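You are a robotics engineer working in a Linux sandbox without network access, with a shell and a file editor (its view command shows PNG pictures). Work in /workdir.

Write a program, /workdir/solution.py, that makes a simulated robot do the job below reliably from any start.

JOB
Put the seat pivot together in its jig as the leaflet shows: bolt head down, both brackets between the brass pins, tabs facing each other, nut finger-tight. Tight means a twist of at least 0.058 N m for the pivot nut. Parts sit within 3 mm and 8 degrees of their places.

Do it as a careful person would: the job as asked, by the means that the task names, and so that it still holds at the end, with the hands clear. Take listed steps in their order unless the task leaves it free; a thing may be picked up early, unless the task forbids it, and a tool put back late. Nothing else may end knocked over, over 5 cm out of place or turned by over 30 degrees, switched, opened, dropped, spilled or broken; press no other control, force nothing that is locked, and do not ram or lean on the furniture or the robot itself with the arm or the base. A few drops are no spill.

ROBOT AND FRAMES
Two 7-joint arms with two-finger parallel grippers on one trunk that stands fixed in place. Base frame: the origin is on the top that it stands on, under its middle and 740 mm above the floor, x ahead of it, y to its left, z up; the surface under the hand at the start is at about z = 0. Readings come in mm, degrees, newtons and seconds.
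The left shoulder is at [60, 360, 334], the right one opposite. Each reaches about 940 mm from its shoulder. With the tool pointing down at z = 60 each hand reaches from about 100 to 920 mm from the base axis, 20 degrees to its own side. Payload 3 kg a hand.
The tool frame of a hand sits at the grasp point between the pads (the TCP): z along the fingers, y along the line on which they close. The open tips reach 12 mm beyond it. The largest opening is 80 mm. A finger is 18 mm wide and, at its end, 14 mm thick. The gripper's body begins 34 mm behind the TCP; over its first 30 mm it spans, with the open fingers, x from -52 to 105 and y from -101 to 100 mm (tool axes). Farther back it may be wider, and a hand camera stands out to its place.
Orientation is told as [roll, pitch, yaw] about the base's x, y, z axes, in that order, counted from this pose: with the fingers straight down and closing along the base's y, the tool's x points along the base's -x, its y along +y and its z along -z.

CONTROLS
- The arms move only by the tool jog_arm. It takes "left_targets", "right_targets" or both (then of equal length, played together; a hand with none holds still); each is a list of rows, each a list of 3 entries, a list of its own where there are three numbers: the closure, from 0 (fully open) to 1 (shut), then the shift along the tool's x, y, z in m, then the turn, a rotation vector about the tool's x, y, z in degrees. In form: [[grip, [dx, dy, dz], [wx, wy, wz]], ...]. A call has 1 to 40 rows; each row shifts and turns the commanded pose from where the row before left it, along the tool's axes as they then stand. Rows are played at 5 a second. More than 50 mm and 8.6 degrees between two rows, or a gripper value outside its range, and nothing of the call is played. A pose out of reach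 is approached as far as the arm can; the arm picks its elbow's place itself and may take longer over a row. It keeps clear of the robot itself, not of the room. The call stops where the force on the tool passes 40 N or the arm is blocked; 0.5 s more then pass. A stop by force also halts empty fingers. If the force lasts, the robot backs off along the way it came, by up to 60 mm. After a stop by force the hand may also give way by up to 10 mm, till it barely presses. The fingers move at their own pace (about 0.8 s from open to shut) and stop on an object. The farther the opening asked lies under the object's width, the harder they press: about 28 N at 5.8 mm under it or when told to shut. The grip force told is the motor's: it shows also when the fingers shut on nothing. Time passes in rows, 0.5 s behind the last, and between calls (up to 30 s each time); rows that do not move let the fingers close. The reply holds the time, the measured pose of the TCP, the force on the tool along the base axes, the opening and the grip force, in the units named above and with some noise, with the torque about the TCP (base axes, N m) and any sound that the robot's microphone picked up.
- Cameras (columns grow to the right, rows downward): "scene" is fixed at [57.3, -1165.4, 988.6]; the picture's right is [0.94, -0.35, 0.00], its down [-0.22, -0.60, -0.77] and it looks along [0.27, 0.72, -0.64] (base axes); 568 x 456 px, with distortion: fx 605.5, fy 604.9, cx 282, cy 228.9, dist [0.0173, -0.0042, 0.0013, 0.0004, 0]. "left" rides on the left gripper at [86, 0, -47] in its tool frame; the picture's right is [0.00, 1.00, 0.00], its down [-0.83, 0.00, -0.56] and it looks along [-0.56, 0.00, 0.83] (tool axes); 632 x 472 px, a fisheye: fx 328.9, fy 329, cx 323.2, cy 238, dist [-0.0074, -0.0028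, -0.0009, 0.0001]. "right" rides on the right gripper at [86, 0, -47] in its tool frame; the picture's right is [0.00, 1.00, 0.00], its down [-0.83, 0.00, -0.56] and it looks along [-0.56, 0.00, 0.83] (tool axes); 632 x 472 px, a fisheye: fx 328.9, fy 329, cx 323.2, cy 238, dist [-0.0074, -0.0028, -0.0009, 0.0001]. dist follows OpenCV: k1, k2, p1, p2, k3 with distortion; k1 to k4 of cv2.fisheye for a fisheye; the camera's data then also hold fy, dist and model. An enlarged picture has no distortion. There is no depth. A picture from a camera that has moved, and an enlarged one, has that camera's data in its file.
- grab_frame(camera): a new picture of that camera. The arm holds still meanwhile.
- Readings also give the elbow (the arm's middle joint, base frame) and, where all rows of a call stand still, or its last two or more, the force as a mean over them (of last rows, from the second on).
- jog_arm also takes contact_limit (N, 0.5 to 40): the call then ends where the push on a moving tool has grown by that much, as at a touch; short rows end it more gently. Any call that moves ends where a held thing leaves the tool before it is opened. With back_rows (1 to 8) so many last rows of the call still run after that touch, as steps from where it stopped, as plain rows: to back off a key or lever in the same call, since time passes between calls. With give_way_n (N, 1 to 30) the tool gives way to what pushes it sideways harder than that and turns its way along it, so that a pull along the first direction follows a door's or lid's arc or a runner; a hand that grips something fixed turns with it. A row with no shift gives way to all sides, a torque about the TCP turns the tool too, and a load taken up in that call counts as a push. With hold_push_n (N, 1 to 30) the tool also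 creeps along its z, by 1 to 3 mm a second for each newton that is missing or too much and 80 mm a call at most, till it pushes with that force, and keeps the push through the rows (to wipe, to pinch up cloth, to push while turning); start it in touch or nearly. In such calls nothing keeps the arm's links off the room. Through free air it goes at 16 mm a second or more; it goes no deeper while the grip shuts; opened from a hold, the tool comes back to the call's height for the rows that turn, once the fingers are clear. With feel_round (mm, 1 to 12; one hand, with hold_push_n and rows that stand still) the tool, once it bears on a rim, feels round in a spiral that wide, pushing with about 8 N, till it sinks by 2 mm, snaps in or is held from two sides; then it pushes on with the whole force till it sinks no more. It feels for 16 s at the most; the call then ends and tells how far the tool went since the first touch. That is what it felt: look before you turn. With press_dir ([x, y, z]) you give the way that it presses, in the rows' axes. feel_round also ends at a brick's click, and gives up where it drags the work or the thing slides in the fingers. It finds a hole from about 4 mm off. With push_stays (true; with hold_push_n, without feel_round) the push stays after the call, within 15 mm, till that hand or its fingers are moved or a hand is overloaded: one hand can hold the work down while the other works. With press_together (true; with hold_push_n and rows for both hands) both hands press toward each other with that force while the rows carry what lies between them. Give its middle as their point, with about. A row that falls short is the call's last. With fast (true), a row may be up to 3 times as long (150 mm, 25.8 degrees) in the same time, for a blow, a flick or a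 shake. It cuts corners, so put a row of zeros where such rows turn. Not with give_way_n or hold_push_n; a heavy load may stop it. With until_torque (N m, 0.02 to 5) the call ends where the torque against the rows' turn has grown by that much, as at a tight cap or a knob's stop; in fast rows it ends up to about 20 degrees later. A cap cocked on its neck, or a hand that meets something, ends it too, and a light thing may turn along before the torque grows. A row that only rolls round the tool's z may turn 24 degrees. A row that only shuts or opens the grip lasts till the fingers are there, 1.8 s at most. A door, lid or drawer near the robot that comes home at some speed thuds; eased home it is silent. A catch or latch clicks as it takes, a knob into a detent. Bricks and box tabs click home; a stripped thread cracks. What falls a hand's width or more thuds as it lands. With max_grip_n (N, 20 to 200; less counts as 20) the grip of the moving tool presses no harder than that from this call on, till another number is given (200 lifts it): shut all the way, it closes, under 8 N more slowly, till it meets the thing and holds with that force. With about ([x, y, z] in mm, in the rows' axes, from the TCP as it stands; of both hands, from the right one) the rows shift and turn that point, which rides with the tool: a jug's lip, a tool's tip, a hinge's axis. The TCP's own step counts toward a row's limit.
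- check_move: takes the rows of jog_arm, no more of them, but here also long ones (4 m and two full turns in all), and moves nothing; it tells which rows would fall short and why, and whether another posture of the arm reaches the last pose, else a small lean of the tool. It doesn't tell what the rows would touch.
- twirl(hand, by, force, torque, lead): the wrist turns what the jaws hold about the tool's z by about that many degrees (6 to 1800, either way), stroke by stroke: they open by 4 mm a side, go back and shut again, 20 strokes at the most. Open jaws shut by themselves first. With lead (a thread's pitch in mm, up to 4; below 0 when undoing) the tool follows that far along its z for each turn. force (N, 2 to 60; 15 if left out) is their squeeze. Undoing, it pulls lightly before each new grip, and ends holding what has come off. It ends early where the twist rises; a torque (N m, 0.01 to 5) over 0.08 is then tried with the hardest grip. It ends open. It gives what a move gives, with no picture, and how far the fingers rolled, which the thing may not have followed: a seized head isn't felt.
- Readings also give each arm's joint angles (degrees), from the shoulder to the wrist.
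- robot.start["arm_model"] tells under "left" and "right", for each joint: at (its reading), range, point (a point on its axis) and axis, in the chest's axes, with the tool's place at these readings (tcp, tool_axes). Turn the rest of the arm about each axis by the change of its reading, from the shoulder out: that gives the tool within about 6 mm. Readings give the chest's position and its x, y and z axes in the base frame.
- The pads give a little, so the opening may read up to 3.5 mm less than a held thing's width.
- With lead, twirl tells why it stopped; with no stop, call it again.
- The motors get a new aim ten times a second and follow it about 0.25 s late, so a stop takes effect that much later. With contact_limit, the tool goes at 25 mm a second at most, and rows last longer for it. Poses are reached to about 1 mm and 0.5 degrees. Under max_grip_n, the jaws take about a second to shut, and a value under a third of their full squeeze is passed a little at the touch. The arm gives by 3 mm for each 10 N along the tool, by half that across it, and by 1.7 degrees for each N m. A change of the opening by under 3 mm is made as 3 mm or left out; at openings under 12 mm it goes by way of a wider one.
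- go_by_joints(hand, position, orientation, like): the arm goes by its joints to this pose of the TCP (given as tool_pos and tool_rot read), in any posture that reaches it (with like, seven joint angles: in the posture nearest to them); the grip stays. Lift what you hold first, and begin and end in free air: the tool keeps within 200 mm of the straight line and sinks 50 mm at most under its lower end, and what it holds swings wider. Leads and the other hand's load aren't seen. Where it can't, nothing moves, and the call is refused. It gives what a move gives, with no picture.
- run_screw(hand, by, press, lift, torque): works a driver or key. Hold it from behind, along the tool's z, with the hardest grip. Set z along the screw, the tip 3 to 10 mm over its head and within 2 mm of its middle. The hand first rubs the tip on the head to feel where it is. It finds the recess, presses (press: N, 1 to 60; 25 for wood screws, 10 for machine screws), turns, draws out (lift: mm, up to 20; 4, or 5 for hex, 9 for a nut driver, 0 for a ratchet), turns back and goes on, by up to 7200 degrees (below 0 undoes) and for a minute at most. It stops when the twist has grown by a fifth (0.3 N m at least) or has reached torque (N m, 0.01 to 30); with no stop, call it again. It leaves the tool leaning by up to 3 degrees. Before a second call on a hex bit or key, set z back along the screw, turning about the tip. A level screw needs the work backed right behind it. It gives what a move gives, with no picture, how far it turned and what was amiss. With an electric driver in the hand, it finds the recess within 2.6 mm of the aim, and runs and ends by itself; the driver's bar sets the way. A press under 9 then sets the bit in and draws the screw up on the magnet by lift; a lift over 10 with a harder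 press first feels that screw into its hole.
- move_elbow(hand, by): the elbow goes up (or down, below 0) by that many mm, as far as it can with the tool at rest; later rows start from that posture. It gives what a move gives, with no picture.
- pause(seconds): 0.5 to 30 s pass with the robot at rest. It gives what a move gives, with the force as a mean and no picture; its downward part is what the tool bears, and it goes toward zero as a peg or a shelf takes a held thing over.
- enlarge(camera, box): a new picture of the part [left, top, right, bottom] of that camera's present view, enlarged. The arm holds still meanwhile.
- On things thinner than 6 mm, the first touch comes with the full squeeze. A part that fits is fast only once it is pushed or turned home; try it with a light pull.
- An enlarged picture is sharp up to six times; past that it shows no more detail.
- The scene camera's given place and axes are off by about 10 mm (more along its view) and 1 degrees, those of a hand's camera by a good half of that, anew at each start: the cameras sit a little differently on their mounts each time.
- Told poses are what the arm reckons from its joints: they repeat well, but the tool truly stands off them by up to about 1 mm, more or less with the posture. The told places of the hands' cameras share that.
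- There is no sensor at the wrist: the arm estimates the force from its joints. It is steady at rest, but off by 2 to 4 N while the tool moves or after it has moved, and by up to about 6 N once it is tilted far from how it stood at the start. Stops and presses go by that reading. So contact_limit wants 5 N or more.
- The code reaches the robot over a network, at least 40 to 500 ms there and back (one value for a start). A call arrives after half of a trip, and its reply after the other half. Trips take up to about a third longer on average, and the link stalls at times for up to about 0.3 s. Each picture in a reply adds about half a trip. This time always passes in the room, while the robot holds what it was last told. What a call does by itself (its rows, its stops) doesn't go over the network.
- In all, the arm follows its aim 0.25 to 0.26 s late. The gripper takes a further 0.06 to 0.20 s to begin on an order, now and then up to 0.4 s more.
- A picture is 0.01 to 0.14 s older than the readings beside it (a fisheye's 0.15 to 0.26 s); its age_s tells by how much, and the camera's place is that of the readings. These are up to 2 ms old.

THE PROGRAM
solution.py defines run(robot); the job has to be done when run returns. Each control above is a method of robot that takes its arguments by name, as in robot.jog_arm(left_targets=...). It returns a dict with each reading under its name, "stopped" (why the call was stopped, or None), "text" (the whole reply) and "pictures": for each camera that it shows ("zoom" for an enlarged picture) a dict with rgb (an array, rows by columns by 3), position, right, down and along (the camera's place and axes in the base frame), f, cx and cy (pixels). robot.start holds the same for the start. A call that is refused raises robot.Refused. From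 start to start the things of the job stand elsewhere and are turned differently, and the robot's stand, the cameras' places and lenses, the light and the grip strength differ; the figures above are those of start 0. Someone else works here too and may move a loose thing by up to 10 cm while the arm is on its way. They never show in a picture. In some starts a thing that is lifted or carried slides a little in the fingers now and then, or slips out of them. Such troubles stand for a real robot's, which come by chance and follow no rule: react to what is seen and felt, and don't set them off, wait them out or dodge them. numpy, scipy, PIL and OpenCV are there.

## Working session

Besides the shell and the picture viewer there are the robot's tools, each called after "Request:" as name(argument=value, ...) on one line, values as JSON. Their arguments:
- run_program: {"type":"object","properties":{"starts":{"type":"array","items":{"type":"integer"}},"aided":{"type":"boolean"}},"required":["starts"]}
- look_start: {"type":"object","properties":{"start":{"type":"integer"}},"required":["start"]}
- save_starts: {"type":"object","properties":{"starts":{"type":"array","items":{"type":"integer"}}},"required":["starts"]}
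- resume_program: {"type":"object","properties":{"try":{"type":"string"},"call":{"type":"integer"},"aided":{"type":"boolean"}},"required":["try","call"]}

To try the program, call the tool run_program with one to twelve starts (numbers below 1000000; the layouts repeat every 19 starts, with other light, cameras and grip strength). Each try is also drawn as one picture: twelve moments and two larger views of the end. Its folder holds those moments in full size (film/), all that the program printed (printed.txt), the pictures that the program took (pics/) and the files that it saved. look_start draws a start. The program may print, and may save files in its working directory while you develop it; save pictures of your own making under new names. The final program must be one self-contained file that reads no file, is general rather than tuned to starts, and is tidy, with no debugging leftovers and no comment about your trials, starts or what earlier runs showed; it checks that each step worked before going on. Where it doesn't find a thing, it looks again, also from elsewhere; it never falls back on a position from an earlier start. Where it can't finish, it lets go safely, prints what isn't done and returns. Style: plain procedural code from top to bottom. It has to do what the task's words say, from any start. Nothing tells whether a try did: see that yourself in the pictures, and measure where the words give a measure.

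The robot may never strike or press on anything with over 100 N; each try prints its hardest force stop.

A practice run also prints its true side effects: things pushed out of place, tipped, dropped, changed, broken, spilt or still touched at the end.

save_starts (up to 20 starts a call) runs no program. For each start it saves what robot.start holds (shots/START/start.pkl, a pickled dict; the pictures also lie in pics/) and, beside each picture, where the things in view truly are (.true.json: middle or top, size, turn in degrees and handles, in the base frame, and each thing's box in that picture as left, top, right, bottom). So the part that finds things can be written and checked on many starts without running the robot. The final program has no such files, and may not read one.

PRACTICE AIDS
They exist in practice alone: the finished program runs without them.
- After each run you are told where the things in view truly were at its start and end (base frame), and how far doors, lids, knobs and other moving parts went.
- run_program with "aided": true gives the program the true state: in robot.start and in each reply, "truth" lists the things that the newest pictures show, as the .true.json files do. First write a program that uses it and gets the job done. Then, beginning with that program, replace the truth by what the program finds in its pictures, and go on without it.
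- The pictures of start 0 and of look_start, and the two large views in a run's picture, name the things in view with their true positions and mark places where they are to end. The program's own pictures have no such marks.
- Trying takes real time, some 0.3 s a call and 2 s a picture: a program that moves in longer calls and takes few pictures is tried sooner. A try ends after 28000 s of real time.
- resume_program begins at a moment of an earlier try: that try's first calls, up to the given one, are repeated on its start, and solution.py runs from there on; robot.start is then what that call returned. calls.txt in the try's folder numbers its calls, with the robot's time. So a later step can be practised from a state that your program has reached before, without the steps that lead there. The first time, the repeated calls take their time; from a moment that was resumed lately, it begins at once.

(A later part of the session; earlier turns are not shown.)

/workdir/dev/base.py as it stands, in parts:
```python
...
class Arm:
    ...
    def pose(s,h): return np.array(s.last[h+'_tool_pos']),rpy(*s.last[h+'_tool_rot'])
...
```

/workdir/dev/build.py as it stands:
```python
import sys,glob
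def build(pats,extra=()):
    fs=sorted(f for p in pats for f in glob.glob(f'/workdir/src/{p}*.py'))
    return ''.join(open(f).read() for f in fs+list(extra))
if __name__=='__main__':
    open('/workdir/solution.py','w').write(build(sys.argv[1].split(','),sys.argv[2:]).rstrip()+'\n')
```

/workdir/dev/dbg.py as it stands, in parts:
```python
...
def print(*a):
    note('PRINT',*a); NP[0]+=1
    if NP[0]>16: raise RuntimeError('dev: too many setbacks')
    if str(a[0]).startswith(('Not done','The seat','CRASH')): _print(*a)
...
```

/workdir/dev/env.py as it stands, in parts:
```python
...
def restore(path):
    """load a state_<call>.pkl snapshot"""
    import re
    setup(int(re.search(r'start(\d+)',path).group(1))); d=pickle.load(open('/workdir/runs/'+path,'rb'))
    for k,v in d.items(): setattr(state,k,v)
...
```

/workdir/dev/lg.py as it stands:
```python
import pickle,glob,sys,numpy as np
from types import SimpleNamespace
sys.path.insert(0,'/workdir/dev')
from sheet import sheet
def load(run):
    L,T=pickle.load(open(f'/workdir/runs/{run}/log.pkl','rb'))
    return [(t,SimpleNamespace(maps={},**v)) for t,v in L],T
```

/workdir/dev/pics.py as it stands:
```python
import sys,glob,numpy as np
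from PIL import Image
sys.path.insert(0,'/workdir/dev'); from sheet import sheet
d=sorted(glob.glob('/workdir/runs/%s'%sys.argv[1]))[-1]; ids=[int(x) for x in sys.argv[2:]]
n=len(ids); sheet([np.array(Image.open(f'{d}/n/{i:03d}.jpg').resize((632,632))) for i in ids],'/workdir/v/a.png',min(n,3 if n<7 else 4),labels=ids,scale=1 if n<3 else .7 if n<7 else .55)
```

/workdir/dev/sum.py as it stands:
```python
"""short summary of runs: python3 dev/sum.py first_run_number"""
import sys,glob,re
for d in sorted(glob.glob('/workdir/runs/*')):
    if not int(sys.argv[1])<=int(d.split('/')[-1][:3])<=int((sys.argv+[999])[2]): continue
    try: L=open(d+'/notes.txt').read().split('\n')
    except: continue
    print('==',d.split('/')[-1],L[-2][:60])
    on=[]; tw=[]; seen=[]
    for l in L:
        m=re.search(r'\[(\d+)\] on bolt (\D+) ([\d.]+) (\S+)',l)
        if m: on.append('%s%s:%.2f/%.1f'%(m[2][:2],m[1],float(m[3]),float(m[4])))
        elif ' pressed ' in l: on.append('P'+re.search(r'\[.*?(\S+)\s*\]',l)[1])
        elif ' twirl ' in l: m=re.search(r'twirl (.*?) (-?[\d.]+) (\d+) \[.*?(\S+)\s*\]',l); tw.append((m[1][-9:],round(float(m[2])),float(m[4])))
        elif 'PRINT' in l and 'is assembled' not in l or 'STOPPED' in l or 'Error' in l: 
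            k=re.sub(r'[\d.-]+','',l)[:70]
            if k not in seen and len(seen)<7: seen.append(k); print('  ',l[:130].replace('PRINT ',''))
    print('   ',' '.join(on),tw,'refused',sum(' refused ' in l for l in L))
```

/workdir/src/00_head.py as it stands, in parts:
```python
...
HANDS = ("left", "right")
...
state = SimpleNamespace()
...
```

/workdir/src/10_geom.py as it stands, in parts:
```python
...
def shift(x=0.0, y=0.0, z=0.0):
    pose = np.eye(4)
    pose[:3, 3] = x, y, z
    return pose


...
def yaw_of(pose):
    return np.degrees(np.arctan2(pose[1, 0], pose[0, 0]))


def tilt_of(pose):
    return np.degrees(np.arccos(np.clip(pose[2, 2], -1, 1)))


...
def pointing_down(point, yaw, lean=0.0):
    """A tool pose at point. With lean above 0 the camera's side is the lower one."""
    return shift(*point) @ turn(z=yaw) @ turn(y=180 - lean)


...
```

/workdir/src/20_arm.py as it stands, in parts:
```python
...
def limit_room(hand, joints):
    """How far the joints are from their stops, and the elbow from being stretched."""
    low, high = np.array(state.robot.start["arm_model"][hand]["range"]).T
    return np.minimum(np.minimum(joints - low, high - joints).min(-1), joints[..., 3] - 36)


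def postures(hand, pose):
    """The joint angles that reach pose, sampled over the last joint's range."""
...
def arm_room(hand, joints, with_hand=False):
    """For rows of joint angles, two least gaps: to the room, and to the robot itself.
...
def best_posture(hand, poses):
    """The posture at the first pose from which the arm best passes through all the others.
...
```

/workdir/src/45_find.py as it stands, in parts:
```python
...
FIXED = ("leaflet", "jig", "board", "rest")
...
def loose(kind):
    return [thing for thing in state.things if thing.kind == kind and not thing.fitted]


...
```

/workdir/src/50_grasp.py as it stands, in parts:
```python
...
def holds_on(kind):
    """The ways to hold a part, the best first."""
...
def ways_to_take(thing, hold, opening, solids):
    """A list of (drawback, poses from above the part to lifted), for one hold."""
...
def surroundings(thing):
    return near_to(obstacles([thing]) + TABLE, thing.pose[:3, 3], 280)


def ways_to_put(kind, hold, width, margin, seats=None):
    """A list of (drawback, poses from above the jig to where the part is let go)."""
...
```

Request:
run_program(starts=[12,8,15,22], aided=true)

```text
start 12: the program ran to its end; ended at 1131 s after 620 calls; force stops 0; side effects: none; picture: runs/030_start12/film.png
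truly, at the start (base frame, mm): pivot bolt middle [318.0, 221.0, 58.0], turned -59.0 degrees; lower hinge bracket middle [233.0, -251.0, 36.0], turned -68.0 degrees; leather pivot washer middle [279.0, 198.0, 18.0], turned -59.0 degrees; pivot spacer middle [419.0, -271.0, 6.0], turned 57.0 degrees; pivot tube middle [212.0, -147.0, 24.0], turned 133.0 degrees; pivot spacer middle [286.0, -145.0, 6.0], turned -38.0 degrees; leather pivot washer middle [307.0, 151.0, 18.0], turned -59.0 degrees; upper hinge bracket middle [282.0, -371.0, 31.0], turned -68.0 degrees; pivot nut middle [279.0, -66.0, 5.0], turned 146.0 degrees; leaflet middle [611.0, -97.0, 133.0], turned -81.0 degrees
truly, at the end (base frame, mm): pivot bolt middle [370.0, -130.0, 61.0], turned -152.0 degrees; lower hinge bracket middle [408.0, -162.0, 32.0], turned -89.0 degrees; leather pivot washer middle [370.0, -130.0, 97.0], turned -151.0 degrees; pivot spacer middle [370.0, -130.0, 89.0], turned 54.0 degrees; pivot tube middle [370.0, -130.0, 60.0], turned -174.0 degrees; leather pivot washer middle [370.0, -130.0, 23.0], turned -157.0 degrees; upper hinge bracket middle [407.0, -164.0, 88.0], turned -91.0 degrees; pivot nut middle [370.0, -130.0, 108.0], turned 140.0 degrees
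The seat pivot is assembled and its nut is tight.

start 8: the program ran to its end; ended at 1004 s after 531 calls; force stops 0; side effects: none; picture: runs/030_start8/film.png
truly, at the start (base frame, mm): pivot bolt middle [327.0, 118.0, 58.0], turned -60.0 degrees; lower hinge bracket middle [333.0, -399.0, 36.0], turned -94.0 degrees; leather pivot washer middle [287.0, 95.0, 18.0], turned -60.0 degrees; pivot spacer middle [241.0, -171.0, 6.0], turned 10.0 degrees; pivot tube middle [388.0, -142.0, 34.0], turned 124.0 degrees; pivot spacer middle [475.0, -119.0, 6.0], turned -55.0 degrees; leather pivot washer middle [314.0, 47.0, 18.0], turned -60.0 degrees; upper hinge bracket middle [352.0, -608.0, 6.0], turned 152.0 degrees; pivot nut middle [395.0, 7.0, 13.0], turned -60.0 degrees; leaflet middle [618.0, -166.0, 133.0], turned -96.0 degrees; hardware board middle [347.0, 43.0, 15.0], turned -60.0 degrees
truly, at the end (base frame, mm): pivot bolt middle [370.0, -180.0, 61.0], turned -150.0 degrees; lower hinge bracket middle [408.0, -213.0, 32.0], turned -90.0 degrees; leather pivot washer middle [287.0, 95.0, 18.0], turned -60.0 degrees; pivot spacer middle [310.0, -161.0, 10.0], turned 177.0 degrees; pivot tube middle [370.0, -180.0, 60.0], turned 151.0 degrees; pivot spacer middle [370.0, -180.0, 30.0], turned -102.0 degrees; leather pivot washer middle [370.0, -180.0, 23.0], turned -159.0 degrees; upper hinge bracket middle [352.0, -608.0, 6.0], turned 152.0 degrees; pivot nut middle [395.0, 7.0, 13.0], turned -60.0 degrees
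Not done (gave up on the spacer). Still to be fitted: spacer, washer, upper bracket, nut.

start 15: the program ran to its end; ended at 1009 s after 468 calls; force stops 0; side effects: none; picture: runs/030_start15/film.png
truly, at the start (base frame, mm): pivot bolt middle [280.0, 138.0, 58.0], turned -122.0 degrees; lower hinge bracket middle [372.0, -399.0, 36.0], turned -76.0 degrees; leather pivot washer middle [242.0, 163.0, 18.0], turned -122.0 degrees; pivot spacer middle [181.0, -322.0, 6.0], turned -70.0 degrees; pivot tube middle [251.0, 239.0, 24.0], turned 134.0 degrees; pivot spacer middle [234.0, -112.0, 6.0], turned 153.0 degrees; leather pivot washer middle [212.0, 116.0, 18.0], turned -122.0 degrees; upper hinge bracket middle [386.0, -583.0, 5.0], turned -121.0 degrees; pivot nut middle [214.0, 26.0, 13.0], turned -122.0 degrees; leaflet middle [524.0, -85.0, 133.0], turned -89.0 degrees
truly, at the end (base frame, mm): pivot bolt middle [320.0, -180.0, 61.0], turned 150.0 degrees; lower hinge bracket middle [358.0, -212.0, 32.0], turned -89.0 degrees; leather pivot washer middle [242.0, 163.0, 18.0], turned -122.0 degrees; pivot spacer middle [181.0, -322.0, 6.0], turned -70.0 degrees; pivot tube middle [320.0, -180.0, 60.0], turned 76.0 degrees; pivot spacer middle [320.0, -180.0, 30.0], turned -141.0 degrees; leather pivot washer middle [320.0, -180.0, 23.0], turned -159.0 degrees; upper hinge bracket middle [386.0, -583.0, 5.0], turned -121.0 degrees; pivot nut middle [214.0, 26.0, 13.0], turned -122.0 degrees
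Not done (gave up on the spacer). Still to be fitted: spacer, washer, upper bracket, nut.

start 22: the program ran to its end; ended at 1305 s after 671 calls; force stops 1, the hardest at 54 N; side effects: none; picture: runs/030_start22/film.png
truly, at the start (base frame, mm): pivot bolt middle [335.0, 134.0, 58.0], turned -87.0 degrees; lower hinge bracket middle [318.0, -360.0, 36.0], turned -105.0 degrees; leather pivot washer middle [289.0, 132.0, 18.0], turned -87.0 degrees; pivot spacer middle [313.0, -254.0, 6.0], turned 118.0 degrees; pivot tube middle [509.0, 130.0, 24.0], turned 135.0 degrees; pivot spacer middle [469.0, 135.0, 6.0], turned 179.0 degrees; leather pivot washer middle [292.0, 77.0, 18.0], turned -87.0 degrees; upper hinge bracket middle [284.0, -486.0, 31.0], turned -105.0 degrees; pivot nut middle [441.0, 12.0, 5.0], turned -9.0 degrees; leaflet middle [591.0, -240.0, 133.0], turned -95.0 degrees
truly, at the end (base frame, mm): pivot bolt middle [370.0, -130.0, 61.0], turned -93.0 degrees; lower hinge bracket middle [408.0, -162.0, 32.0], turned -89.0 degrees; leather pivot washer middle [370.0, -130.0, 23.0], turned -161.0 degrees; pivot spacer middle [370.0, -130.0, 89.0], turned 74.0 degrees; pivot tube middle [370.0, -130.0, 60.0], turned 66.0 degrees; pivot spacer middle [370.0, -130.0, 30.0], turned 119.0 degrees; leather pivot washer middle [370.0, -130.0, 97.0], turned -150.0 degrees; upper hinge bracket middle [407.0, -164.0, 88.0], turned -91.0 degrees; pivot nut middle [370.0, -130.0, 108.0], turned -104.0 degrees
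The seat pivot is assembled and its nut is tight.
```

```bash
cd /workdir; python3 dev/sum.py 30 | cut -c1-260
```

```text
== 030_start12 c592 1131s  END cpu 208 real 1682
   c95 177s  STOPPED jog_arm stopped in row 6 (right hand): the held thing left the tool; the commanded pose is now the [-136.9  -15.
   c95 177s  Setback with the bolt: the right hand did not get there: stopped in row 6 (right hand): the held thing left the to
   c131 222s  The bolt did not go in; aiming anew
   c417 679s  Trying another view: the left hand did not get there: None
   c430 706s  Trying another view: the left arm may not go there
   c430 706s  Could not look at a upper bracket: no place to look from
   c446 725s  Trying another view: no clear way for the left arm
    bo15:0.60/0.7 lo24:0.77/-0.2 wa33:0.62/2.5 sp42:0.73/1.3 P1.25 tu51:0.58/0.0 sp60:0.73/0.1 wa69:0.66/1.5 up81:0.65/1.6 nu89:0.64/1.1 [('None', 900, 4.36), ('None', 900, 1.26), ('asked for', 28, 0.96)] refused 28
== 030_start15 c450 1009s  END cpu 1072 real 1984
   c315 559s  Setback with the spacer: the right hand did not get there: None
   c356 705s  Setback with the spacer: no clear way for the right arm
   c450 1009s  Not done (gave up on the spacer). Still to be fitted: spacer, washer, upper bracket, nut.
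    bo8:0.68/1.0 lo17:0.71/0.2 wa26:0.67/2.0 sp35:0.59/0.6 P-0.17 tu44:0.71/-0.1 [] refused 18
== 030_start22 c660 1305s  END cpu 317 real 1921
   c102 191s  STOPPED jog_arm stopped in row 3 (left hand): the force on the tool passed its limit at 54 N (the readings [ 53.3  27.3
   c102 191s  Setback with the bolt: forced drop
   c122 235s  Moving the bolt to a better place
   c146 280s  Trying another view: no clear way for the right arm
   c218 406s  Setback with the lower bracket: forced drop
   c384 665s  Setback with the spacer: forced drop
   c408 718s  Trying another view: the left hand did not get there: None
    bo15:0.67/0.7 lo28:0.66/-0.4 wa37:0.69/2.3 sp46:0.69/0.4 P0.83 tu55:0.68/0.5 sp68:0.74/0.5 wa77:0.76/1.7 up89:0.60/0.8 nu101:0.69/0.8 [('None', 900, 4.07), ('None', 900, 1.47), ('asked for', 38, 1.87), ('asked for', 2, 1.67)] refused 11
== 030_start8 c525 1004s  END cpu 240 real 1154
   c231 410s  STOPPED go_by_joints stopped (left hand): the held thing left the tool; the commanded pose is now the measured  [ 83.1 
   c231 410s  Setback with the spacer: the left arm was stopped: stopped (left hand): the held thing left the tool; the command
   c338 590s  Setback with the spacer: the spacer is no longer where it was
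   c518 987s  Not done (gave up on the spacer). Still to be fitted: spacer, washer, upper bracket, nut.
    bo8:0.65/1.0 lo17:0.70/-0.2 wa26:0.68/2.7 sp39:0.62/0.3 P1.46 tu48:0.64/0.5 [] refused 6
```

```bash
cd /workdir && cat dev/n.sh; awk '/c30[0-9]|c3[1-9][0-9]|c4[0-9][0-9]/' runs/030_start8/notes.txt | cut -c1-150 | head -42; grep spacer runs/030_start8/truth.txt; echo; awk '/^c(29|3[0-9])[0-9] /' runs/030_start15/notes.txt | cut -c1-190 | head -30
```

```text
#!/bin/bash
# notes of the last (or named) run, without traceback noise
d=$(ls -d /workdir/runs/${1:-*} | tail -1); grep -v '^  \|^$' $d/notes.txt | cut -c1-${3:-200} | tail -${2:-60}
c304 517s  went to -6 [ 0.1  -0.26 -5.37] [0.5, -0.5, 0.6]
c304 517s  depth 5.37
c305 519s  pushed [  0.6   -0.16 -11.87] [-0.1, 0.0, 6.4]
c307 524s  seated 0.00 [-0.12 -0.26 -0.09] [0.6, -1.9, 9.2]
c312 532s [46] jig 0.75 [ 369.56 -179.56   -0.66] -89.81
c314 543s  pressed [ 0.54 -0.14  1.46] [0.5, -0.9, -1.5] 11.80
c316 545s [47] jig 0.75 [ 369.46 -179.45   -0.59] -89.80
c317 545s [48] on bolt tube 0.64 0.49 [-0.14  0.13] 0.08
c317 545s  ===== fit spacer cpu 164 real 750
c322 551s [49] small [(np.float64(0.95), 'spacer'), (np.float64(0.65), 'spacer'), (np.float64(0.6), 'nut')] [ 307.04 -159.78    5.15]
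c325 555s [50] second 0.69 spacer [ 307.49 -160.31    5.95] 0.00
c325 555s  grasp cost 5.00
c338 590s [51] before grasp spacer 0.22 [ 5.74 -0.05  0.12]
c338 590s  PRINT Setback with the spacer: the spacer is no longer where it was
c350 616s [52] around
c350 616s  ===== fit spacer cpu 176 real 816
c353 620s [53] small [(np.float64(0.97), 'spacer'), (np.float64(0.64), 'nut'), (np.float64(0.62), 'spacer')] [ 306.36 -159.89    5.12]
c353 620s  grasp cost 4.80
c367 654s [54] before grasp spacer 0.22 [ 5.04 -0.16  0.1 ]
c367 654s  PRINT Setback with the spacer: the spacer is no longer where it was
c379 682s [55] around
c379 682s  ===== fit spacer cpu 187 real 876
c382 686s [56] small [(np.float64(0.95), 'spacer'), (np.float64(0.64), 'spacer'), (np.float64(0.64), 'nut')] [ 306.16 -159.93    5.14]
c386 693s [57] second 0.69 spacer [ 307.3  -160.11    6.1 ] 0.00
c386 693s  grasp cost 5.00
c399 728s [58] before grasp spacer 0.23 [ 5.66 -0.08  0.12]
c399 728s  PRINT Setback with the spacer: the spacer is no longer where it was
c411 755s [59] around
c411 755s  ===== fit spacer cpu 200 real 942
c414 759s [60] small [(np.float64(0.95), 'spacer'), (np.float64(0.66), 'spacer'), (np.float64(0.63), 'nut')] [ 306.15 -159.9     5.25]
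c418 765s [61] second 0.70 spacer [ 307.63 -160.37    6.08] 0.00
c418 765s  grasp cost 5.00
c431 797s [62] before grasp spacer 0.23 [5.43 0.21 0.08]
c431 797s  PRINT Setback with the spacer: the spacer is no longer where it was
c443 823s [63] around
c443 823s  ===== fit spacer cpu 212 real 999
c446 828s [64] small [(np.float64(0.95), 'spacer'), (np.float64(0.65), 'spacer'), (np.float64(0.64), 'nut')] [ 306.2  -159.99    5.26]
c446 828s  grasp cost 4.92
c460 861s [65] before grasp spacer 0.23 [5.32 0.35 0.25]
c460 861s  PRINT Setback with the spacer: the spacer is no longer where it was
c472 886s [66] around
c472 886s  ===== fit spacer cpu 222 real 1041
c1 pivot spacer [241, -171, 6] yaw 10 tilt 0
c1 pivot spacer [475, -119, 6] yaw -55 tilt 0
c227 pivot spacer [241, -172, 6] yaw 10 tilt 0
c228 pivot spacer [242, -171, 51] yaw 9 tilt 0
c230 pivot spacer [241, -171, 192] yaw 9 tilt 0
c231 pivot spacer [310, -161, 10] yaw 177 tilt 145
c258 pivot spacer [474, -118, 50] yaw -55 tilt 0
c260 pivot spacer [473, -119, 141] yaw -55 tilt 0
c261 pivot spacer [370, -181, 156] yaw -100 tilt 1
c262 pivot spacer [370, -180, 136] yaw -101 tilt 1
c263 pivot spacer [370, -181, 136] yaw -100 tilt 0
c267 pivot spacer [370, -180, 132] yaw -101 tilt 1
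c268 pivot spacer [370, -180, 125] yaw -101 tilt 1
c269 pivot spacer [370, -180, 121] yaw -100 tilt 0
c270 pivot spacer [370, -180, 117] yaw -100 tilt 0
c271 pivot spacer [371, -180, 110] yaw -101 tilt 1
c273 pivot spacer [370, -180, 74] yaw -100 tilt 1
c274 pivot spacer [369, -179, 72] yaw -100 tilt 0
c275 pivot spacer [370, -180, 31] yaw -102 tilt 0
c314 pivot spacer [370, -180, 30] yaw -102 tilt 0

c300 502s [45] small [(np.float64(1.17), 'spacer'), (np.float64(0.68), 'nut'), (np.float64(0.68), 'nut')] [ 180.39 -322.89    5.17]
c300 502s  grasp cost 8.98
c310 553s  refused [-61.3   4.1  30.  150.1 105.4   8.8  14.5] [-28.06  14.54  51.66 163.66 157.79 -23.8   31.66] [ 185.11 -321.61   83.1 ] [57.11 24.34]
c311 556s  refused [-44.3  10.3  43.5 157.6 133.1  -9.7  25.1] [-28.06  14.54  51.66 163.66 157.79 -23.8   31.66] [ 185.11 -321.61   83.1 ] [57.11 24.34]
c312 557s  refused [-38.5  12.6  50.5 161.2 143.4 -16.7  30.8] [-28.06  14.54  51.66 163.66 157.79 -23.8   31.66] [ 185.11 -321.61   83.1 ] [57.11 24.34]
c313 558s  refused [-32.4  13.5  50.1 162.2 151.3 -20.3  30.7] [-28.06  14.54  51.66 163.66 157.79 -23.8   31.66] [ 185.11 -321.61   83.1 ] [57.11 24.34]
c315 559s  PRINT Setback with the spacer: the right hand did not get there: None
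c315 559s  ===== fit spacer cpu 345 real 935
c326 582s [46] small [(np.float64(1.16), 'spacer'), (np.float64(0.68), 'nut'), (np.float64(0.68), 'nut')] [ 182.22 -322.34    5.27]
c326 582s  grasp cost 9.04
c336 637s  refused [-21.9   6.8  -2.5 166.   99.3   8.2   2.2] [ 22.07   8.63  16.74 165.43 159.11 -21.77   0.27] [ 183.59 -319.87   85.14] [43.53 20.43]
c337 638s  refused [  3.4   7.2   5.  167.  124.9  -6.    6.8] [ 22.07   8.63  16.74 165.43 159.11 -21.77   0.27] [ 183.59 -319.87   85.14] [43.53 20.43]
c337 638s  refused [  3.4   7.2   5.  167.  124.9  -6.    6.8] [ 13.83   8.23  12.38 165.57 147.04 -15.69   0.79] [ 227.36 -354.43   73.13] [40.86 22.53]
c337 638s  refused [  3.4   7.2   5.  167.  124.9  -6.    6.8] [  9.7    8.04  10.19 165.65 141.   -12.64   1.06] [ 245.18 -374.1    68.35] [51.4 29.4]
c339 640s  PRINT Setback with the spacer: the right hand did not get there: None
c339 640s  ===== fit spacer cpu 467 real 1126
c349 661s [47] small [(np.float64(1.18), 'spacer'), (np.float64(0.7), 'nut'), (np.float64(0.66), 'nut')] [ 182.07 -322.42    5.2 ]
c349 661s  grasp cost 9.12
c356 705s  PRINT Setback with the spacer: no clear way for the right arm
c356 705s  ===== fit spacer cpu 613 real 1322
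c364 727s [48] small [(np.float64(1.17), 'spacer'), (np.float64(0.69), 'nut'), (np.float64(0.67), 'nut')] [ 182.16 -322.61    5.24]
c364 727s  grasp cost 9.16
c374 778s  refused [-48.5   0.3  27.5 167.8 111.9  19.6 -18.5] [  0.82  10.35  33.12 164.51 158.32 -23.14  10.63] [ 184.24 -320.54   85.14] [37.39 19.68]
c375 780s  refused [-16.6   5.   23.6 166.6 134.1  -1.5  -2.3] [  0.82  10.35  33.12 164.51 158.32 -23.14  10.63] [ 184.24 -320.54   85.14] [37.39 19.68]
c376 781s  refused [-10.3   7.6  30.8 165.5 146.2 -12.6   4.1] [  0.82  10.35  33.12 164.51 158.32 -23.14  10.63] [ 184.24 -320.54   85.14] [37.39 19.68]
c377 782s  refused [ -5.9   8.9  33.8 165.4 151.1 -17.6   9. ] [  0.82  10.35  33.12 164.51 158.32 -23.14  10.63] [ 184.24 -320.54   85.14] [37.39 19.68]
c379 783s  PRINT Setback with the spacer: the right hand did not get there: None
c379 783s  ===== fit spacer cpu 734 real 1498
c392 807s [49] small [(np.float64(1.18), 'spacer'), (np.float64(0.7), 'nut'), (np.float64(0.66), 'nut')] [ 182.13 -322.64    5.19]
c392 807s  grasp cost 9.22
```

```bash
cd /workdir && cat src/20_arm* | grep -v '^$'; python3 dev/pics.py '030_start8' 49 50 51
```

```text
# ---------------------------------------------------------------- the arms
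SIDE = {"left": -1.0, "right": 1.0}
UPPER_ARM = np.array([82.5, 0.0, 316.0])
FOREARM = np.array([-82.5, 0.0, 384.0])
WRIST_TO_TCP = np.array([-88.0, 0.0, 207.0])
CAMERA_PLACE = np.array([86.0, 0.0, -48.0])
TWIN_MARGIN = 22.0
PARKED = np.array([-142.0, -15.0, 0.0, 125.0, 0.0, 70.0, -20.0])
READY = np.array([10.0, -30.0, 0.0, 135.0, 0.0, 75.0, 0.0])
HAND_BODY = [block((-22, -102, -62), (22, 102, -35), 8),
             block((-32, -102, -145), (32, 102, -62), 20),
             block((-53, -19, -82), (-22, 19, -37)),
             block((66, -17, -72), (106, 17, -34)),
             block((25, -10, -104), (90, 10, -62))]
FIXTURES = [post(0, 0, 55, 0, 110), block((-115, -40, 0), (70, 40, 125), 20),
            post(-80, 0, 40, 0, 1300), block((690, -1200, 0), (1000, 1200, 1300))]
ARM_FEET = [block((-90, y - 100, 0), (135, y + 100, 330), 50) for y in (-360, 360)]
def fingers(opening):
    solids = []
    for side in (turn(), turn(z=180)):
        solids.append(block((-9, opening / 2, -10), (9, opening / 2 + 14, 12), pose=side))
        solids.append(block((-11, opening / 2 + 5, -36), (11, opening / 2 + 26, -10), pose=side))
    return solids
def spin(axis, angles):
    """Rotation matrices about the y (1) or the z (2) axis."""
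    c, s = np.cos(np.radians(angles)), np.sin(np.radians(angles))
    i, j = (axis + 1) % 3, (axis + 2) % 3
    result = np.zeros((len(c), 3, 3))
    result[:, axis, axis] = 1
    result[:, i, i], result[:, i, j], result[:, j, i], result[:, j, j] = c, -s, s, c
    return result
def shoulder_of(hand):
    return np.array([60.0, -360.0 * SIDE[hand], 334.0])
def chain(hand, joints):
    """For rows of joint angles: each link's axes, a point on each joint, and the TCP."""
    axes = [spin(2, SIDE[hand] * joints[:, 0])]
    for i in range(1, 7):
        axes.append(axes[-1] @ (spin(1, joints[:, i]) if i % 2
                                else spin(2, SIDE[hand] * joints[:, i])))
    shoulder = np.tile(shoulder_of(hand), (len(joints), 1))
    elbow = shoulder + axes[2] @ UPPER_ARM
    wrist = elbow + axes[3] @ FOREARM
    tcp = wrist + axes[5] @ WRIST_TO_TCP
    return axes, [shoulder, shoulder, shoulder, elbow, wrist, wrist, tcp]
def pose_at(hand, joints):
    axes, points = chain(hand, joints[None])
    pose = shift(*points[6][0])
    pose[:3, :3] = axes[6][0]
    return pose
def limit_room(hand, joints):
    """How far the joints are from their stops, and the elbow from being stretched."""
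    low, high = np.array(state.robot.start["arm_model"][hand]["range"]).T
    return np.minimum(np.minimum(joints - low, high - joints).min(-1), joints[..., 3] - 36)
def postures(hand, pose):
    """The joint angles that reach pose, sampled over the last joint's range."""
    low, high = np.array(state.robot.start["arm_model"][hand]["range"]).T
    last = np.tile(np.arange(low[6], high[6], 2.0), 4)
    wrist_way = np.tile(np.repeat([1, -1], len(last) // 4), 2)
    shoulder_way = np.repeat([1, -1], len(last) // 2)
    sixth = pose[:3, :3] @ spin(2, -SIDE[hand] * last)
    reach = pose[:3, 3] - sixth @ WRIST_TO_TCP - shoulder_of(hand)
    a, b = np.linalg.norm(UPPER_ARM), np.linalg.norm(FOREARM)
    bend = ((reach ** 2).sum(1) - a * a - b * b) / (2 * a * b)
    fourth = np.degrees(np.arccos(np.clip(bend, -1, 1)) + np.arccos(UPPER_ARM @ FOREARM / a / b))
    in_fourth = spin(1, -fourth) @ UPPER_ARM + FOREARM
    in_sixth = np.einsum("nij,ni->nj", sixth, reach)
    slope = in_fourth[:, 2] / np.hypot(in_sixth[:, 0], in_sixth[:, 2])
    pitch = np.degrees(np.arctan2(-in_sixth[:, 0], in_sixth[:, 2])
                       + wrist_way * np.arccos(np.clip(slope, -1, 1)))
    in_fifth = np.einsum("nij,nj->ni", spin(1, pitch), in_sixth)
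    roll = np.degrees(np.arctan2(0, in_fourth[:, 0]) - np.arctan2(in_fifth[:, 1], in_fifth[:, 0]))
    third = sixth @ spin(1, -pitch) @ spin(2, -roll) @ spin(1, -fourth)
    swing = np.degrees(np.arctan2(shoulder_way * third[:, 1, 2], shoulder_way * third[:, 0, 2]))
    lift = shoulder_way * np.degrees(np.arccos(np.clip(third[:, 2, 2], -1, 1)))
    swivel = np.degrees(np.arctan2(shoulder_way * third[:, 2, 1], -shoulder_way * third[:, 2, 0]))
    joints = np.c_[SIDE[hand] * swing, lift, SIDE[hand] * swivel, fourth,
                   SIDE[hand] * roll, pitch, last]
    joints = low + (joints - low) % 360
    return joints[(np.abs(bend) < 1) & (np.abs(slope) < 1) & (joints < high).all(1)]
def track(hand, joints, pose):
    """Move each posture to a pose nearby with the least joint motion; also tell the miss."""
    for _ in range(3):
        axes, points = chain(hand, joints)
        left = Rotation.from_matrix(pose[:3, :3] @ axes[6].transpose(0, 2, 1)).as_rotvec()
        error = np.c_[pose[:3, 3] - points[6], 300 * left]
        columns = []
        for i in range(7):
            axis = axes[i][:, :, 1] if i % 2 else SIDE[hand] * axes[i][:, :, 2]
            columns.append(np.c_[np.cross(axis, points[6] - points[i]), 300 * axis])
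        jacobian = np.stack(columns, -1)
        square = jacobian @ jacobian.transpose(0, 2, 1) + 100 * np.eye(6)
        push = np.linalg.solve(square, error[..., None])
        joints = joints + np.degrees((jacobian * push).sum(1))
    return joints, np.linalg.norm(error, axis=1)
def link_balls(hand, joints):
    """Middles and radii of balls that cover the arm, from its foot to the hand."""
    axes, points = chain(hand, joints)
    layout = [(0, 0, (0, 0, -280), 75), (0, 0, (0, 0, -200), 65), (0, 0, (0, 0, -110), 62),
              (0, 0, (0, -55, 0), 65), (0, 0, (0, 55, 0), 65),
              (1, 0, (0, 0, 110), 62), (1, 0, (0, 0, 210), 62),
              (3, 3, (0, -50, 0), 62), (3, 3, (0, 50, 0), 62), (3, 3, (-82, 0, 80), 62),
              (4, 4, (0, 0, -210), 62), (4, 4, (0, 60, -110), 55),
              (4, 4, (0, 60, 0), 58), (4, 4, (0, 0, 0), 56),
              (5, 4, (-88, 0, -25), 52), (5, 4, (-88, 0, 45), 50)]
    middles = [points[joint] + axes[link] @ np.array(place, float)
               for link, joint, place, _ in layout]
    return np.stack(middles, 1), np.array([ball[3] for ball in layout])
def obstacles(leave_out=()):
    """The solids of the room and of the things that lie about."""
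    solids = list(FIXTURES)
    for thing in state.things:
        if not any(thing is other for other in leave_out):
            solids += placed(thing.pose, SOLIDS[thing.kind])
    return solids
def hand_points(hand, spacing):
    """Points on the hand and on what it holds, in the tool's frame."""
    solids = HAND_BODY + fingers(state.reading[hand + "_finger_gap"])
    if state.held[hand] is not None:
        solids = solids + placed(state.held[hand].pose, SOLIDS[state.held[hand].kind])
    return skin(solids, spacing)
def arm_room(hand, joints, with_hand=False):
    """For rows of joint angles, two least gaps: to the room, and to the robot itself.
    Without the hand it is a plan's check, in which the twin counts as parked.
    """
    middles, radii = link_balls(hand, joints)
    axes, points = chain(hand, joints)
    outline = hand_points(hand, 25 if with_hand else 45)
    tool = np.einsum("nij,kj->nki", axes[6], outline) + points[6][:, None]
    moving = np.concatenate([middles[:, 5:], tool], 1)
    sizes = np.r_[radii[5:], np.zeros(len(outline))]
    count = len(sizes) if with_hand else len(radii) - 5
    solids = near_to(obstacles(), moving[:, :count], 120)
    to_room = np.minimum(distance_to(solids, moving[:, :count]), moving[:, :count, 2]) - sizes[:count]
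    twin = joints_of(OTHER[hand]) if with_hand else PARKED
    balls = list(zip(link_balls(OTHER[hand], twin[None])[0][0], radii))
    balls.append((carry(pose_at(OTHER[hand], twin), (0, 0, -60)), 115))
    to_robot = [np.linalg.norm(moving - middle, axis=2) - sizes - radius - TWIN_MARGIN
                for middle, radius in balls]
    to_robot += [np.linalg.norm(moving[:, 7:] - middles[:, i, None], axis=2) - sizes[7:] - radii[i]
                 for i in range(7)]
    return np.c_[to_room.min(1), np.hstack(to_robot).min(1)]
def hand_room(points, poses, solids, reach=30):
    """The least gap between points of the tool's frame, taken through poses, and the solids."""
    swept = np.stack([carry(pose, points) for pose in poses])
    return distance_to(near_to(solids, swept, reach), swept).min()
def best_posture(hand, poses):
    """The posture at the first pose from which the arm best passes through all the others.
    Returns its cost and joint angles; the cost is infinite where there is none.
    """
    first = postures(hand, poses[0])
    first = first[limit_room(hand, first) > 3]
    first = first[::1 + len(first) // 80]
    if not len(first):
        return np.inf, None
    joints, limits, room = first, limit_room(hand, first), arm_room(hand, first)
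    cost = np.abs(first - joints_of(hand)).max(1) / 200 + ((first[:, [2, 4]] / 100) ** 2).sum(1)
    for start, end in zip(poses, poses[1:]):
        for pose in steps(start, end, 20, 8):
            before = joints
            joints, miss = track(hand, joints, pose)
            limits = np.minimum(limits, limit_room(hand, joints))
            cost += np.where(miss > 1.5, np.inf, (np.abs(joints - before).max(1) / 20) ** 4)
        room = np.minimum(room, arm_room(hand, joints))
    room = room.min(1)
    cost += 2 * np.clip(1 - limits / 20, 0, 2) ** 2 + 2 * np.clip(1 - room / 50, 0, 2) ** 2
    for failed in state.unreached[hand]:
        cost += 6 * (np.abs(first - failed) < (15, 15, 25, 15, 25, 15, 30)).all(1)
    cost[(limits < 2) | (room < 8)] = np.inf
    return cost.min(), first[cost.argmin()]
def way_is_clear(hand, start, end):
    """Whether a straight joint move keeps its distance; near a tight end it may keep less."""
    way = np.linspace(start, end, int(np.abs(end - start).max() / 3) + 2)
    room, places = arm_room(hand, way, with_hand=True), chain(hand, way)[1][6]
    wanted = np.full(room.shape, 30.0)
    for i in (0, -1):
        away = np.maximum(np.linalg.norm(places - places[i], axis=1) - 80, 0)
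        wanted = np.minimum(wanted, room[i] - (3, 5) + np.outer(away, (0.25, 0.1)))
    return (room >= wanted).all()
def raised(hand, joints, height):
    """The posture with the tool drawn straight up to this height, as far as that is clear."""
    result, pose = joints[None], pose_at(hand, joints)
    for above in steps(pose, shift(z=max(20, height - pose[2, 3])) @ pose, 20, 8):
        higher, miss = track(hand, result, above)
        if miss[0] > 1.5 or limit_room(hand, higher)[0] < 2:
            break
        result = higher
    return result[0] if way_is_clear(hand, joints, result[0]) else joints
def joint_way(hand, goal):
    """Postures that lead to goal by clear, straight joint moves, no higher than need be."""
    start = joints_of(hand)
    if way_is_clear(hand, start, goal):
        return [goal]
    for height in (150, 200, 260, 330):
        ends = [raised(hand, joints, height) for joints in (start, goal)]
        if way_is_clear(hand, *ends):
            return ends + [goal]
    middle = (ends[0] + ends[1]) / 2
    ready = np.r_[middle[0], READY[1:6], middle[6]]
    trials = [(middle + ready) / 2, ready, READY]
    trials += list((middle + ready) / 2 + np.random.default_rng(0).normal(0, 20, (100, 7)))
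    for via in trials:
        if (limit_room(hand, via) > 3 and (pose_at(hand, via)[:3, 3] < (600, 800, 650)).all()
                and arm_room(hand, via[None], with_hand=True).min() > 30
                and way_is_clear(hand, ends[0], via) and way_is_clear(hand, via, ends[1])):
            return [ends[0], via, ends[1], goal]
    raise Setback("no clear way for the %s arm" % hand)
```

View /workdir/v/a.png

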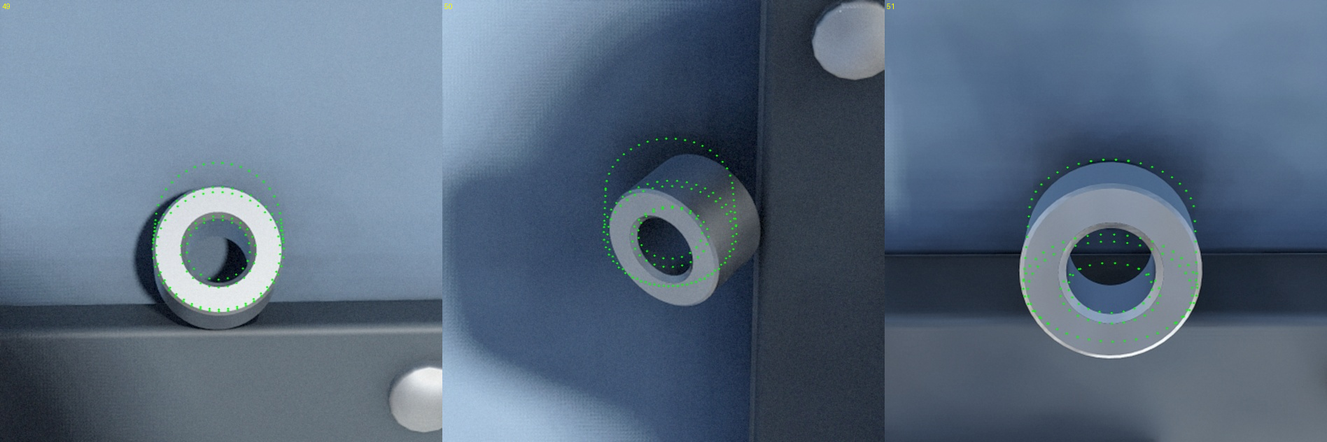

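```bash
cd /workdir && ls runs/030_start15 | tr '\n' ' '; cat > dev/t2.py <<'E'
exec(open('/workdir/dev/env.py').read())
import glob
f=sorted(glob.glob('/workdir/runs/030_start15/state_*'),key=lambda f:int(f.split('_')[-1][:-4]))
restore([x for x in f if 280<int(x.split('_')[-1][:-4])<310][0].split('runs/')[1])
t=[t for t in loose('spacer')][0]; print(t.pose[:3,3]); t.pose=shift(181,-322,5.5)
sol=surroundings(t)
for drawback,hold,width in holds_on('spacer'):
    if abs(hold[0,3])>100: continue
    takes=ways_to_take(t,hold,width+8,sol)
    if not takes: continue
    lean=round(180-tilt_of(hold))
    if drawback-lean/25>0.6: continue
    res=[]
    for h in HANDS:
        c=[(best_posture(h,p)[0],round(yaw_of(p[1])),d) for d,p in takes]
        c=sorted(c)[:2]; res.append([(round(a,1),b,round(d,1)) for a,b,d in c])
    print(lean,hold[:3,3].round(1),len(takes),res,len(ways_to_put('spacer',hold,width,3)))
E
python3 dev/t2.py | sed 's/np.float64//g'; grep -h ' small ' runs/0{28,30}*/notes.txt | sed -E 's/.*small \[\(np.float64\(([0-9.]+)\), .([a-z]+).*/\2 \1/' | sort | awk '{a[$1]=a[$1]" "$2} END{for(k in a)print k,a[k]}' | cut -c1-330
```

```text
calls.txt film film.png n notes.txt pics printed.txt solution.py state_105.pkl state_123.pkl state_148.pkl state_169.pkl state_183.pkl state_200.pkl state_221.pkl state_240.pkl state_265.pkl state_289.pkl state_315.pkl state_339.pkl state_356.pkl state_379.pkl state_408.pkl state_432.pkl state_85.pkl truth.txt [ 180.4 -322.9    5.2]
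0 [-0.   0.   7.9] 24 [[((inf), -165, (0.0)), ((inf), -150, (0.0))], [(inf, -165, (0.0)), (inf, -150, (0.0))]] 24
0 [-0.   0.   9.5] 24 [[((inf), -165, (0.0)), ((inf), -150, (0.0))], [(inf, -165, (0.0)), (inf, -150, (0.0))]] 24
c330  557s
spacer  0.19 0.31 0.33 0.37 0.38 0.41 0.95 0.95 0.95 0.95 0.96 0.97 0.97 1.07 1.1 1.1 1.1 1.1 1.13 1.13 1.13 1.14 1.15 1.16 1.16 1.16 1.16 1.16 1.17 1.17 1.17 1.17 1.17 1.18 1.18 1.18 1.23 1.25 1.27 1.3 1.3 1.3 1.31 1.33 1.33 1.35 1.37
c398  708s
c290  470s
washer  0.94 0.98 0.99 1.0 1.02 1.05 1.05 1.05 1.05 1.07 1.08 1.08 1.11 1.12 1.16 1.21 1.27 1.29 1.3 1.3 1.33 1.34 1.37
nut  1.06 1.08 1.1 1.12 1.12 1.14 1.14 1.15 1.15 1.16 1.16 1.17 1.18 1.18 1.22 1.24
c351  610s
c283  458s
c411  732s
c362  629s
c390  693s
tube  1.02 1.15 1.16 1.17 1.2 1.21 1.22 1.22 1.23 1.24 1.28 1.3 1.3 1.34
c406  723s
c416  741s
c472  848s
c311  523s
```

```bash
cd /workdir && sed -i 's/    if drawback-lean\/25>0.6: continue/    if lean<10: continue/' dev/t2.py && python3 dev/t2.py | sed 's/np.float64//g; s/[()]//g' | cut -c1-170 | head -30
```

```text
[ 180.4 -322.9    5.2]
15 [-3.   0.  11.1] 24 [[inf, -165, 0.1, inf, -150, 0.1], [4.9, 15, 0.1, 5.0, 60, 0.1]] 24
15 [ 3.   0.  11.1] 24 [[inf, -165, 0.1, inf, -150, 0.1], [inf, -165, 0.1, inf, -150, 0.1]] 24
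15 [ 1.4  0.  10.2] 24 [[inf, -165, 0.1, inf, -150, 0.1], [5.2, 15, 0.1, 5.3, 60, 0.1]] 24
15 [-1.4  0.  10.2] 24 [[inf, -165, 0.1, inf, -150, 0.1], [inf, -165, 0.1, inf, -150, 0.1]] 24
15 [-3.5  0.  13. ] 24 [[inf, -165, 0.1, inf, -150, 0.1], [4.8, 15, 0.1, 5.0, 60, 0.1]] 24
15 [ 3.5  0.  13. ] 24 [[inf, -165, 0.1, inf, -150, 0.1], [inf, -165, 0.1, inf, -150, 0.1]] 24
15 [-6.8  0.  10.1] 24 [[inf, -165, 0.1, inf, -150, 0.1], [4.6, 15, 0.1, 4.7, 30, 0.1]] 24
15 [ 0.9  0.  12.1] 24 [[inf, -165, 0.1, inf, -150, 0.1], [5.2, 15, 0.1, 5.3, 60, 0.1]] 24
15 [-0.9  0.  12.1] 24 [[inf, -165, 0.1, inf, -150, 0.1], [inf, -165, 0.1, inf, -150, 0.1]] 24
15 [ 6.8  0.  10.1] 24 [[inf, -165, 0.1, inf, -150, 0.1], [inf, -165, 0.1, inf, -150, 0.1]] 24
30 [ 6.8  0.  11.7] 24 [[inf, -165, 0.6, inf, -150, 0.6], [6.4, 150, 0.6, inf, -165, 0.6]] 24
15 [-7.4  0.  12. ] 24 [[inf, -165, 0.1, inf, -150, 0.1], [4.6, 15, 0.1, 4.7, 30, 0.1]] 24
15 [ 0.4  0.  14.1] 24 [[inf, -165, 0.1, inf, -150, 0.1], [5.2, 15, 0.1, 5.3, 60, 0.1]] 24
15 [-0.4  0.  14.1] 24 [[inf, -165, 0.1, inf, -150, 0.1], [inf, -165, 0.1, inf, -150, 0.1]] 24
15 [ 7.4  0.  12. ] 24 [[inf, -165, 0.1, inf, -150, 0.1], [inf, -165, 0.1, inf, -150, 0.1]] 24
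30 [ 2.3  0.  12. ] 24 [[inf, -165, 0.6, inf, -150, 0.6], [6.3, 150, 0.6, inf, -165, 0.6]] 24
30 [ 3.3  0.  13.7] 24 [[inf, -165, 0.6, inf, -150, 0.6], [6.4, 150, 0.6, inf, -165, 0.6]] 24
45 [ 5.3  0.  11. ] 22 [[inf, -165, 1.3, inf, -150, 1.3], [2.9, -165, 1.3, 3.4, 165, 1.3]] 16
45 [ 6.7  0.  12.4] 22 [[inf, -165, 1.3, inf, -150, 1.3], [2.9, -165, 1.3, 3.3, 165, 1.3]] 18
```

```bash
cd /workdir && cat > dev/t3.py <<'E'
exec(open('/workdir/dev/env.py').read())
restore('030_start15/state_289.pkl')
print(state.robot.start['arm_model']['left']['range'])
for lean in (0,-15,-30,-45):
  out=[]
  for yaw in range(-180,180,30):
    T=pointing_down((181,-322,14),yaw,lean)
    q=postures('left',T); 
    if not len(q): out.append('%d:-'%yaw); continue
    l=limit_room('left',q); q=q[l>3]
    if not len(q): out.append('%d:lim'%yaw); continue
    r=arm_room('left',q); i=r.min(1).argmax(); out.append('%d:%s/%.0f'%(yaw,r[i].round().astype(int),limit_room('left',q[i])))
  print(lean,' '.join(out))
print([(t.kind,t.pose[:3,3].round().tolist()) for t in state.things if t.kind in FIXED])
E
python3 dev/t3.py
```

```text
[[-164.0, 164.0], [-99.0, 99.0], [-164.0, 164.0], [6.0, 174.0], [-164.0, 164.0], [-33.0, 179.0], [-209.0, 119.0]]
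0 -180:[ 63 -26]/22 -150:[-15 -26]/44 -120:[ 63 -27]/28 -90:[-28 -68]/16 -60:[-28 -71]/16 -30:[-15 -33]/44 0:[ 64 -71]/6 30:[-15 -75]/9 60:[ 63 -27]/16 90:[  0 -68]/6 120:[ 40 -71]/46 150:[-15 -33]/44
-15 -180:[-29 -63]/43 -150:[111 -65]/21 -120:[ -4 -52]/39 -90:[ 89 -71]/9 -60:[-33 -67]/23 -30:[ -1 -21]/12 0:[ 46 -57]/45 30:[-47 -59]/12 60:[ 12 -25]/12 90:[ 35 -62]/4 120:[-25 -70]/28 150:[-51 -60]/34
-30 -180:[-56 -97]/22 -150:[ -47 -106]/16 -120:[104 -74]/12 -90:- -60:- -30:[ 44 -11]/18 0:[ 36 -31]/41 30:[-17 -31]/20 60:[ 46 -14]/8 90:[ 67 -53]/8 120:[-11 -71]/29 150:[-31 -75]/19
-45 -180:[-50 -98]/20 -150:[ -41 -107]/15 -120:- -90:- -60:- -30:- 0:[  9 -11]/7 30:[  3 -10]/46 60:[14 -3]/20 90:[ 15 -44]/21 120:[-27 -70]/8 150:[-49 -84]/20
[('leaflet', [523.0, -86.0, 0.0]), ('jig', [320.0, -180.0, 0.0]), ('board', [224.0, 85.0, 0.0]), ('rest', [379.0, -470.0, 0.0])]
```

Request:
look_start(start=15)

```text
clock: 0.0
left_tool_pos: [411.9, 388.0, 365.0]
left_tool_rot: [0.0, 0.0, 0.0]
left_wrist_force: [0.0, 0.0, 0.0]
left_wrist_torque: [0.0, 0.0, 0.0]
left_finger_gap: 80.0
left_finger_force: 0.2
left_joint angles: [-3.3, -36.6, -1.1, 148.2, -0.7, 68.4, -3.9]
left_elbow: [-62.1, 354.1, 637.0]
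right_tool_pos: [553.5, 0.6, 379.5]
right_tool_rot: [0.0, 0.0, 0.1]
right_wrist_force: [0.0, 0.0, 0.0]
right_wrist_torque: [0.0, 0.0, 0.0]
right_finger_gap: 80.0
right_finger_force: 0.1
right_joint angles: [31.7, 9.4, 4.9, 99.4, -0.9, 71.2, 36.7]
right_elbow: [168.8, -283.9, 632.0]
chest position: [0.1, -0.1, 333.9]
chest axes: [[1.0, 0.0, 0.0], [0.0, 1.0, 0.0], [0.0, 0.0, 1.0]]
pictures: runs/031_start15/pics/000_scene.png, runs/031_start15/pics/000_right.png, runs/031_start15/pics/000_left.png
```

View /workdir/runs/031_start15/pics/000_scene.png

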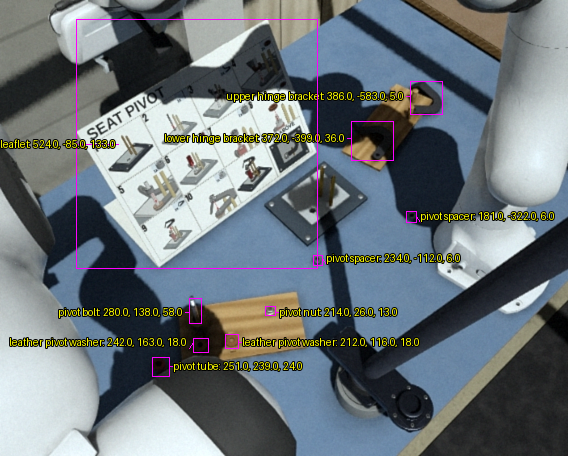

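```bash
cd /workdir && python3 dev/pics.py '030_start15' 45; grep -h "refused" runs/030_start15/calls.txt | head -3 | cut -c1-400; grep -n "jog_arm" runs/030_start15/calls.txt | sed -n 150,151p | cut -c1-300; cat dev/e_bound.py | head -32
```

```text
import pickle
def note(*a,**k): pass
def run(robot):
    begin(robot); rng=np.random.default_rng(1); out=[]
    for hand in HANDS:
        raised = shift(z=max(0, 430 - tool_pose(hand)[2, 3])) @ tool_pose(hand)
        glide(hand, raised, shift(x=min(0, 480 - raised[0, 3])) @ raised)
    add_thing("unknown", np.eye(4)); park('right'); state.things=[]
    home=np.array([52,10,5,115,0,60,0.])
    by_joints('left',np.array([10,-10,0,125,0,65,0.])); by_joints('left',home)
    P=np.array([[62,42,7,80,-6,57,23],[65,34,5,89,-3,55,-72],[73,41,-6,83,5,56,54],[61,47,17,70,-14,64,-77],[72,61,-1,46,-11,50,-153],[80,50,-16,60,13,70,105],[50,1,44,139,-1,40,95.]])
    R=[]
    while len(R)<30:
        pose=pointing_down((rng.uniform(110,260),rng.uniform(-450,-200),rng.uniform(150,330)),rng.uniform(-180,180),rng.choice([0,-25,-45,15]))
        J=postures('left',pose); J=J[limit_room('left',J)>5]; J=J[(np.abs(J[:,[2,4]])<60).all(1)]
        if len(J):
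            j=J[rng.integers(len(J))]
            if arm_room('left',j[None],True)[0,1]<10 and arm_room('left',np.linspace(home,j,20),True)[:,0].min()>20: R.append(j)
    for k,tw in enumerate([PARKED,[-65,10,0,110,0,60,-20],[-100,0,0,110,0,70,-20],[-135,-10,0,120,0,70,-20]]):
        by_joints('right',np.array(tw,float))
        for j in list(P)+(R if k==0 else R[:8]):
            lo,hi=0,1
            for t in range(8):
                m=1 if t==0 else (lo+hi)/2
                try: ok=by_joints('left',home+m*(j-home))
                except Setback as e: print(k,e); break
                if ok and np.abs(joints_of('left')-home-m*(j-home)).max()>8: print('other posture',k,joints_of('left'),home+m*(j-home))
                if ok: lo=m
                else: hi=m
                if lo==1: break
            out.append((k,joints_of('right'),j,lo,hi,joints_of('left'),home)); pickle.dump(out,open('out.pkl','wb'))
            if not by_joints('left',home): glide('left',pose_at('left',home+.5*lo*(j-home))); by_joints('left',home)
```

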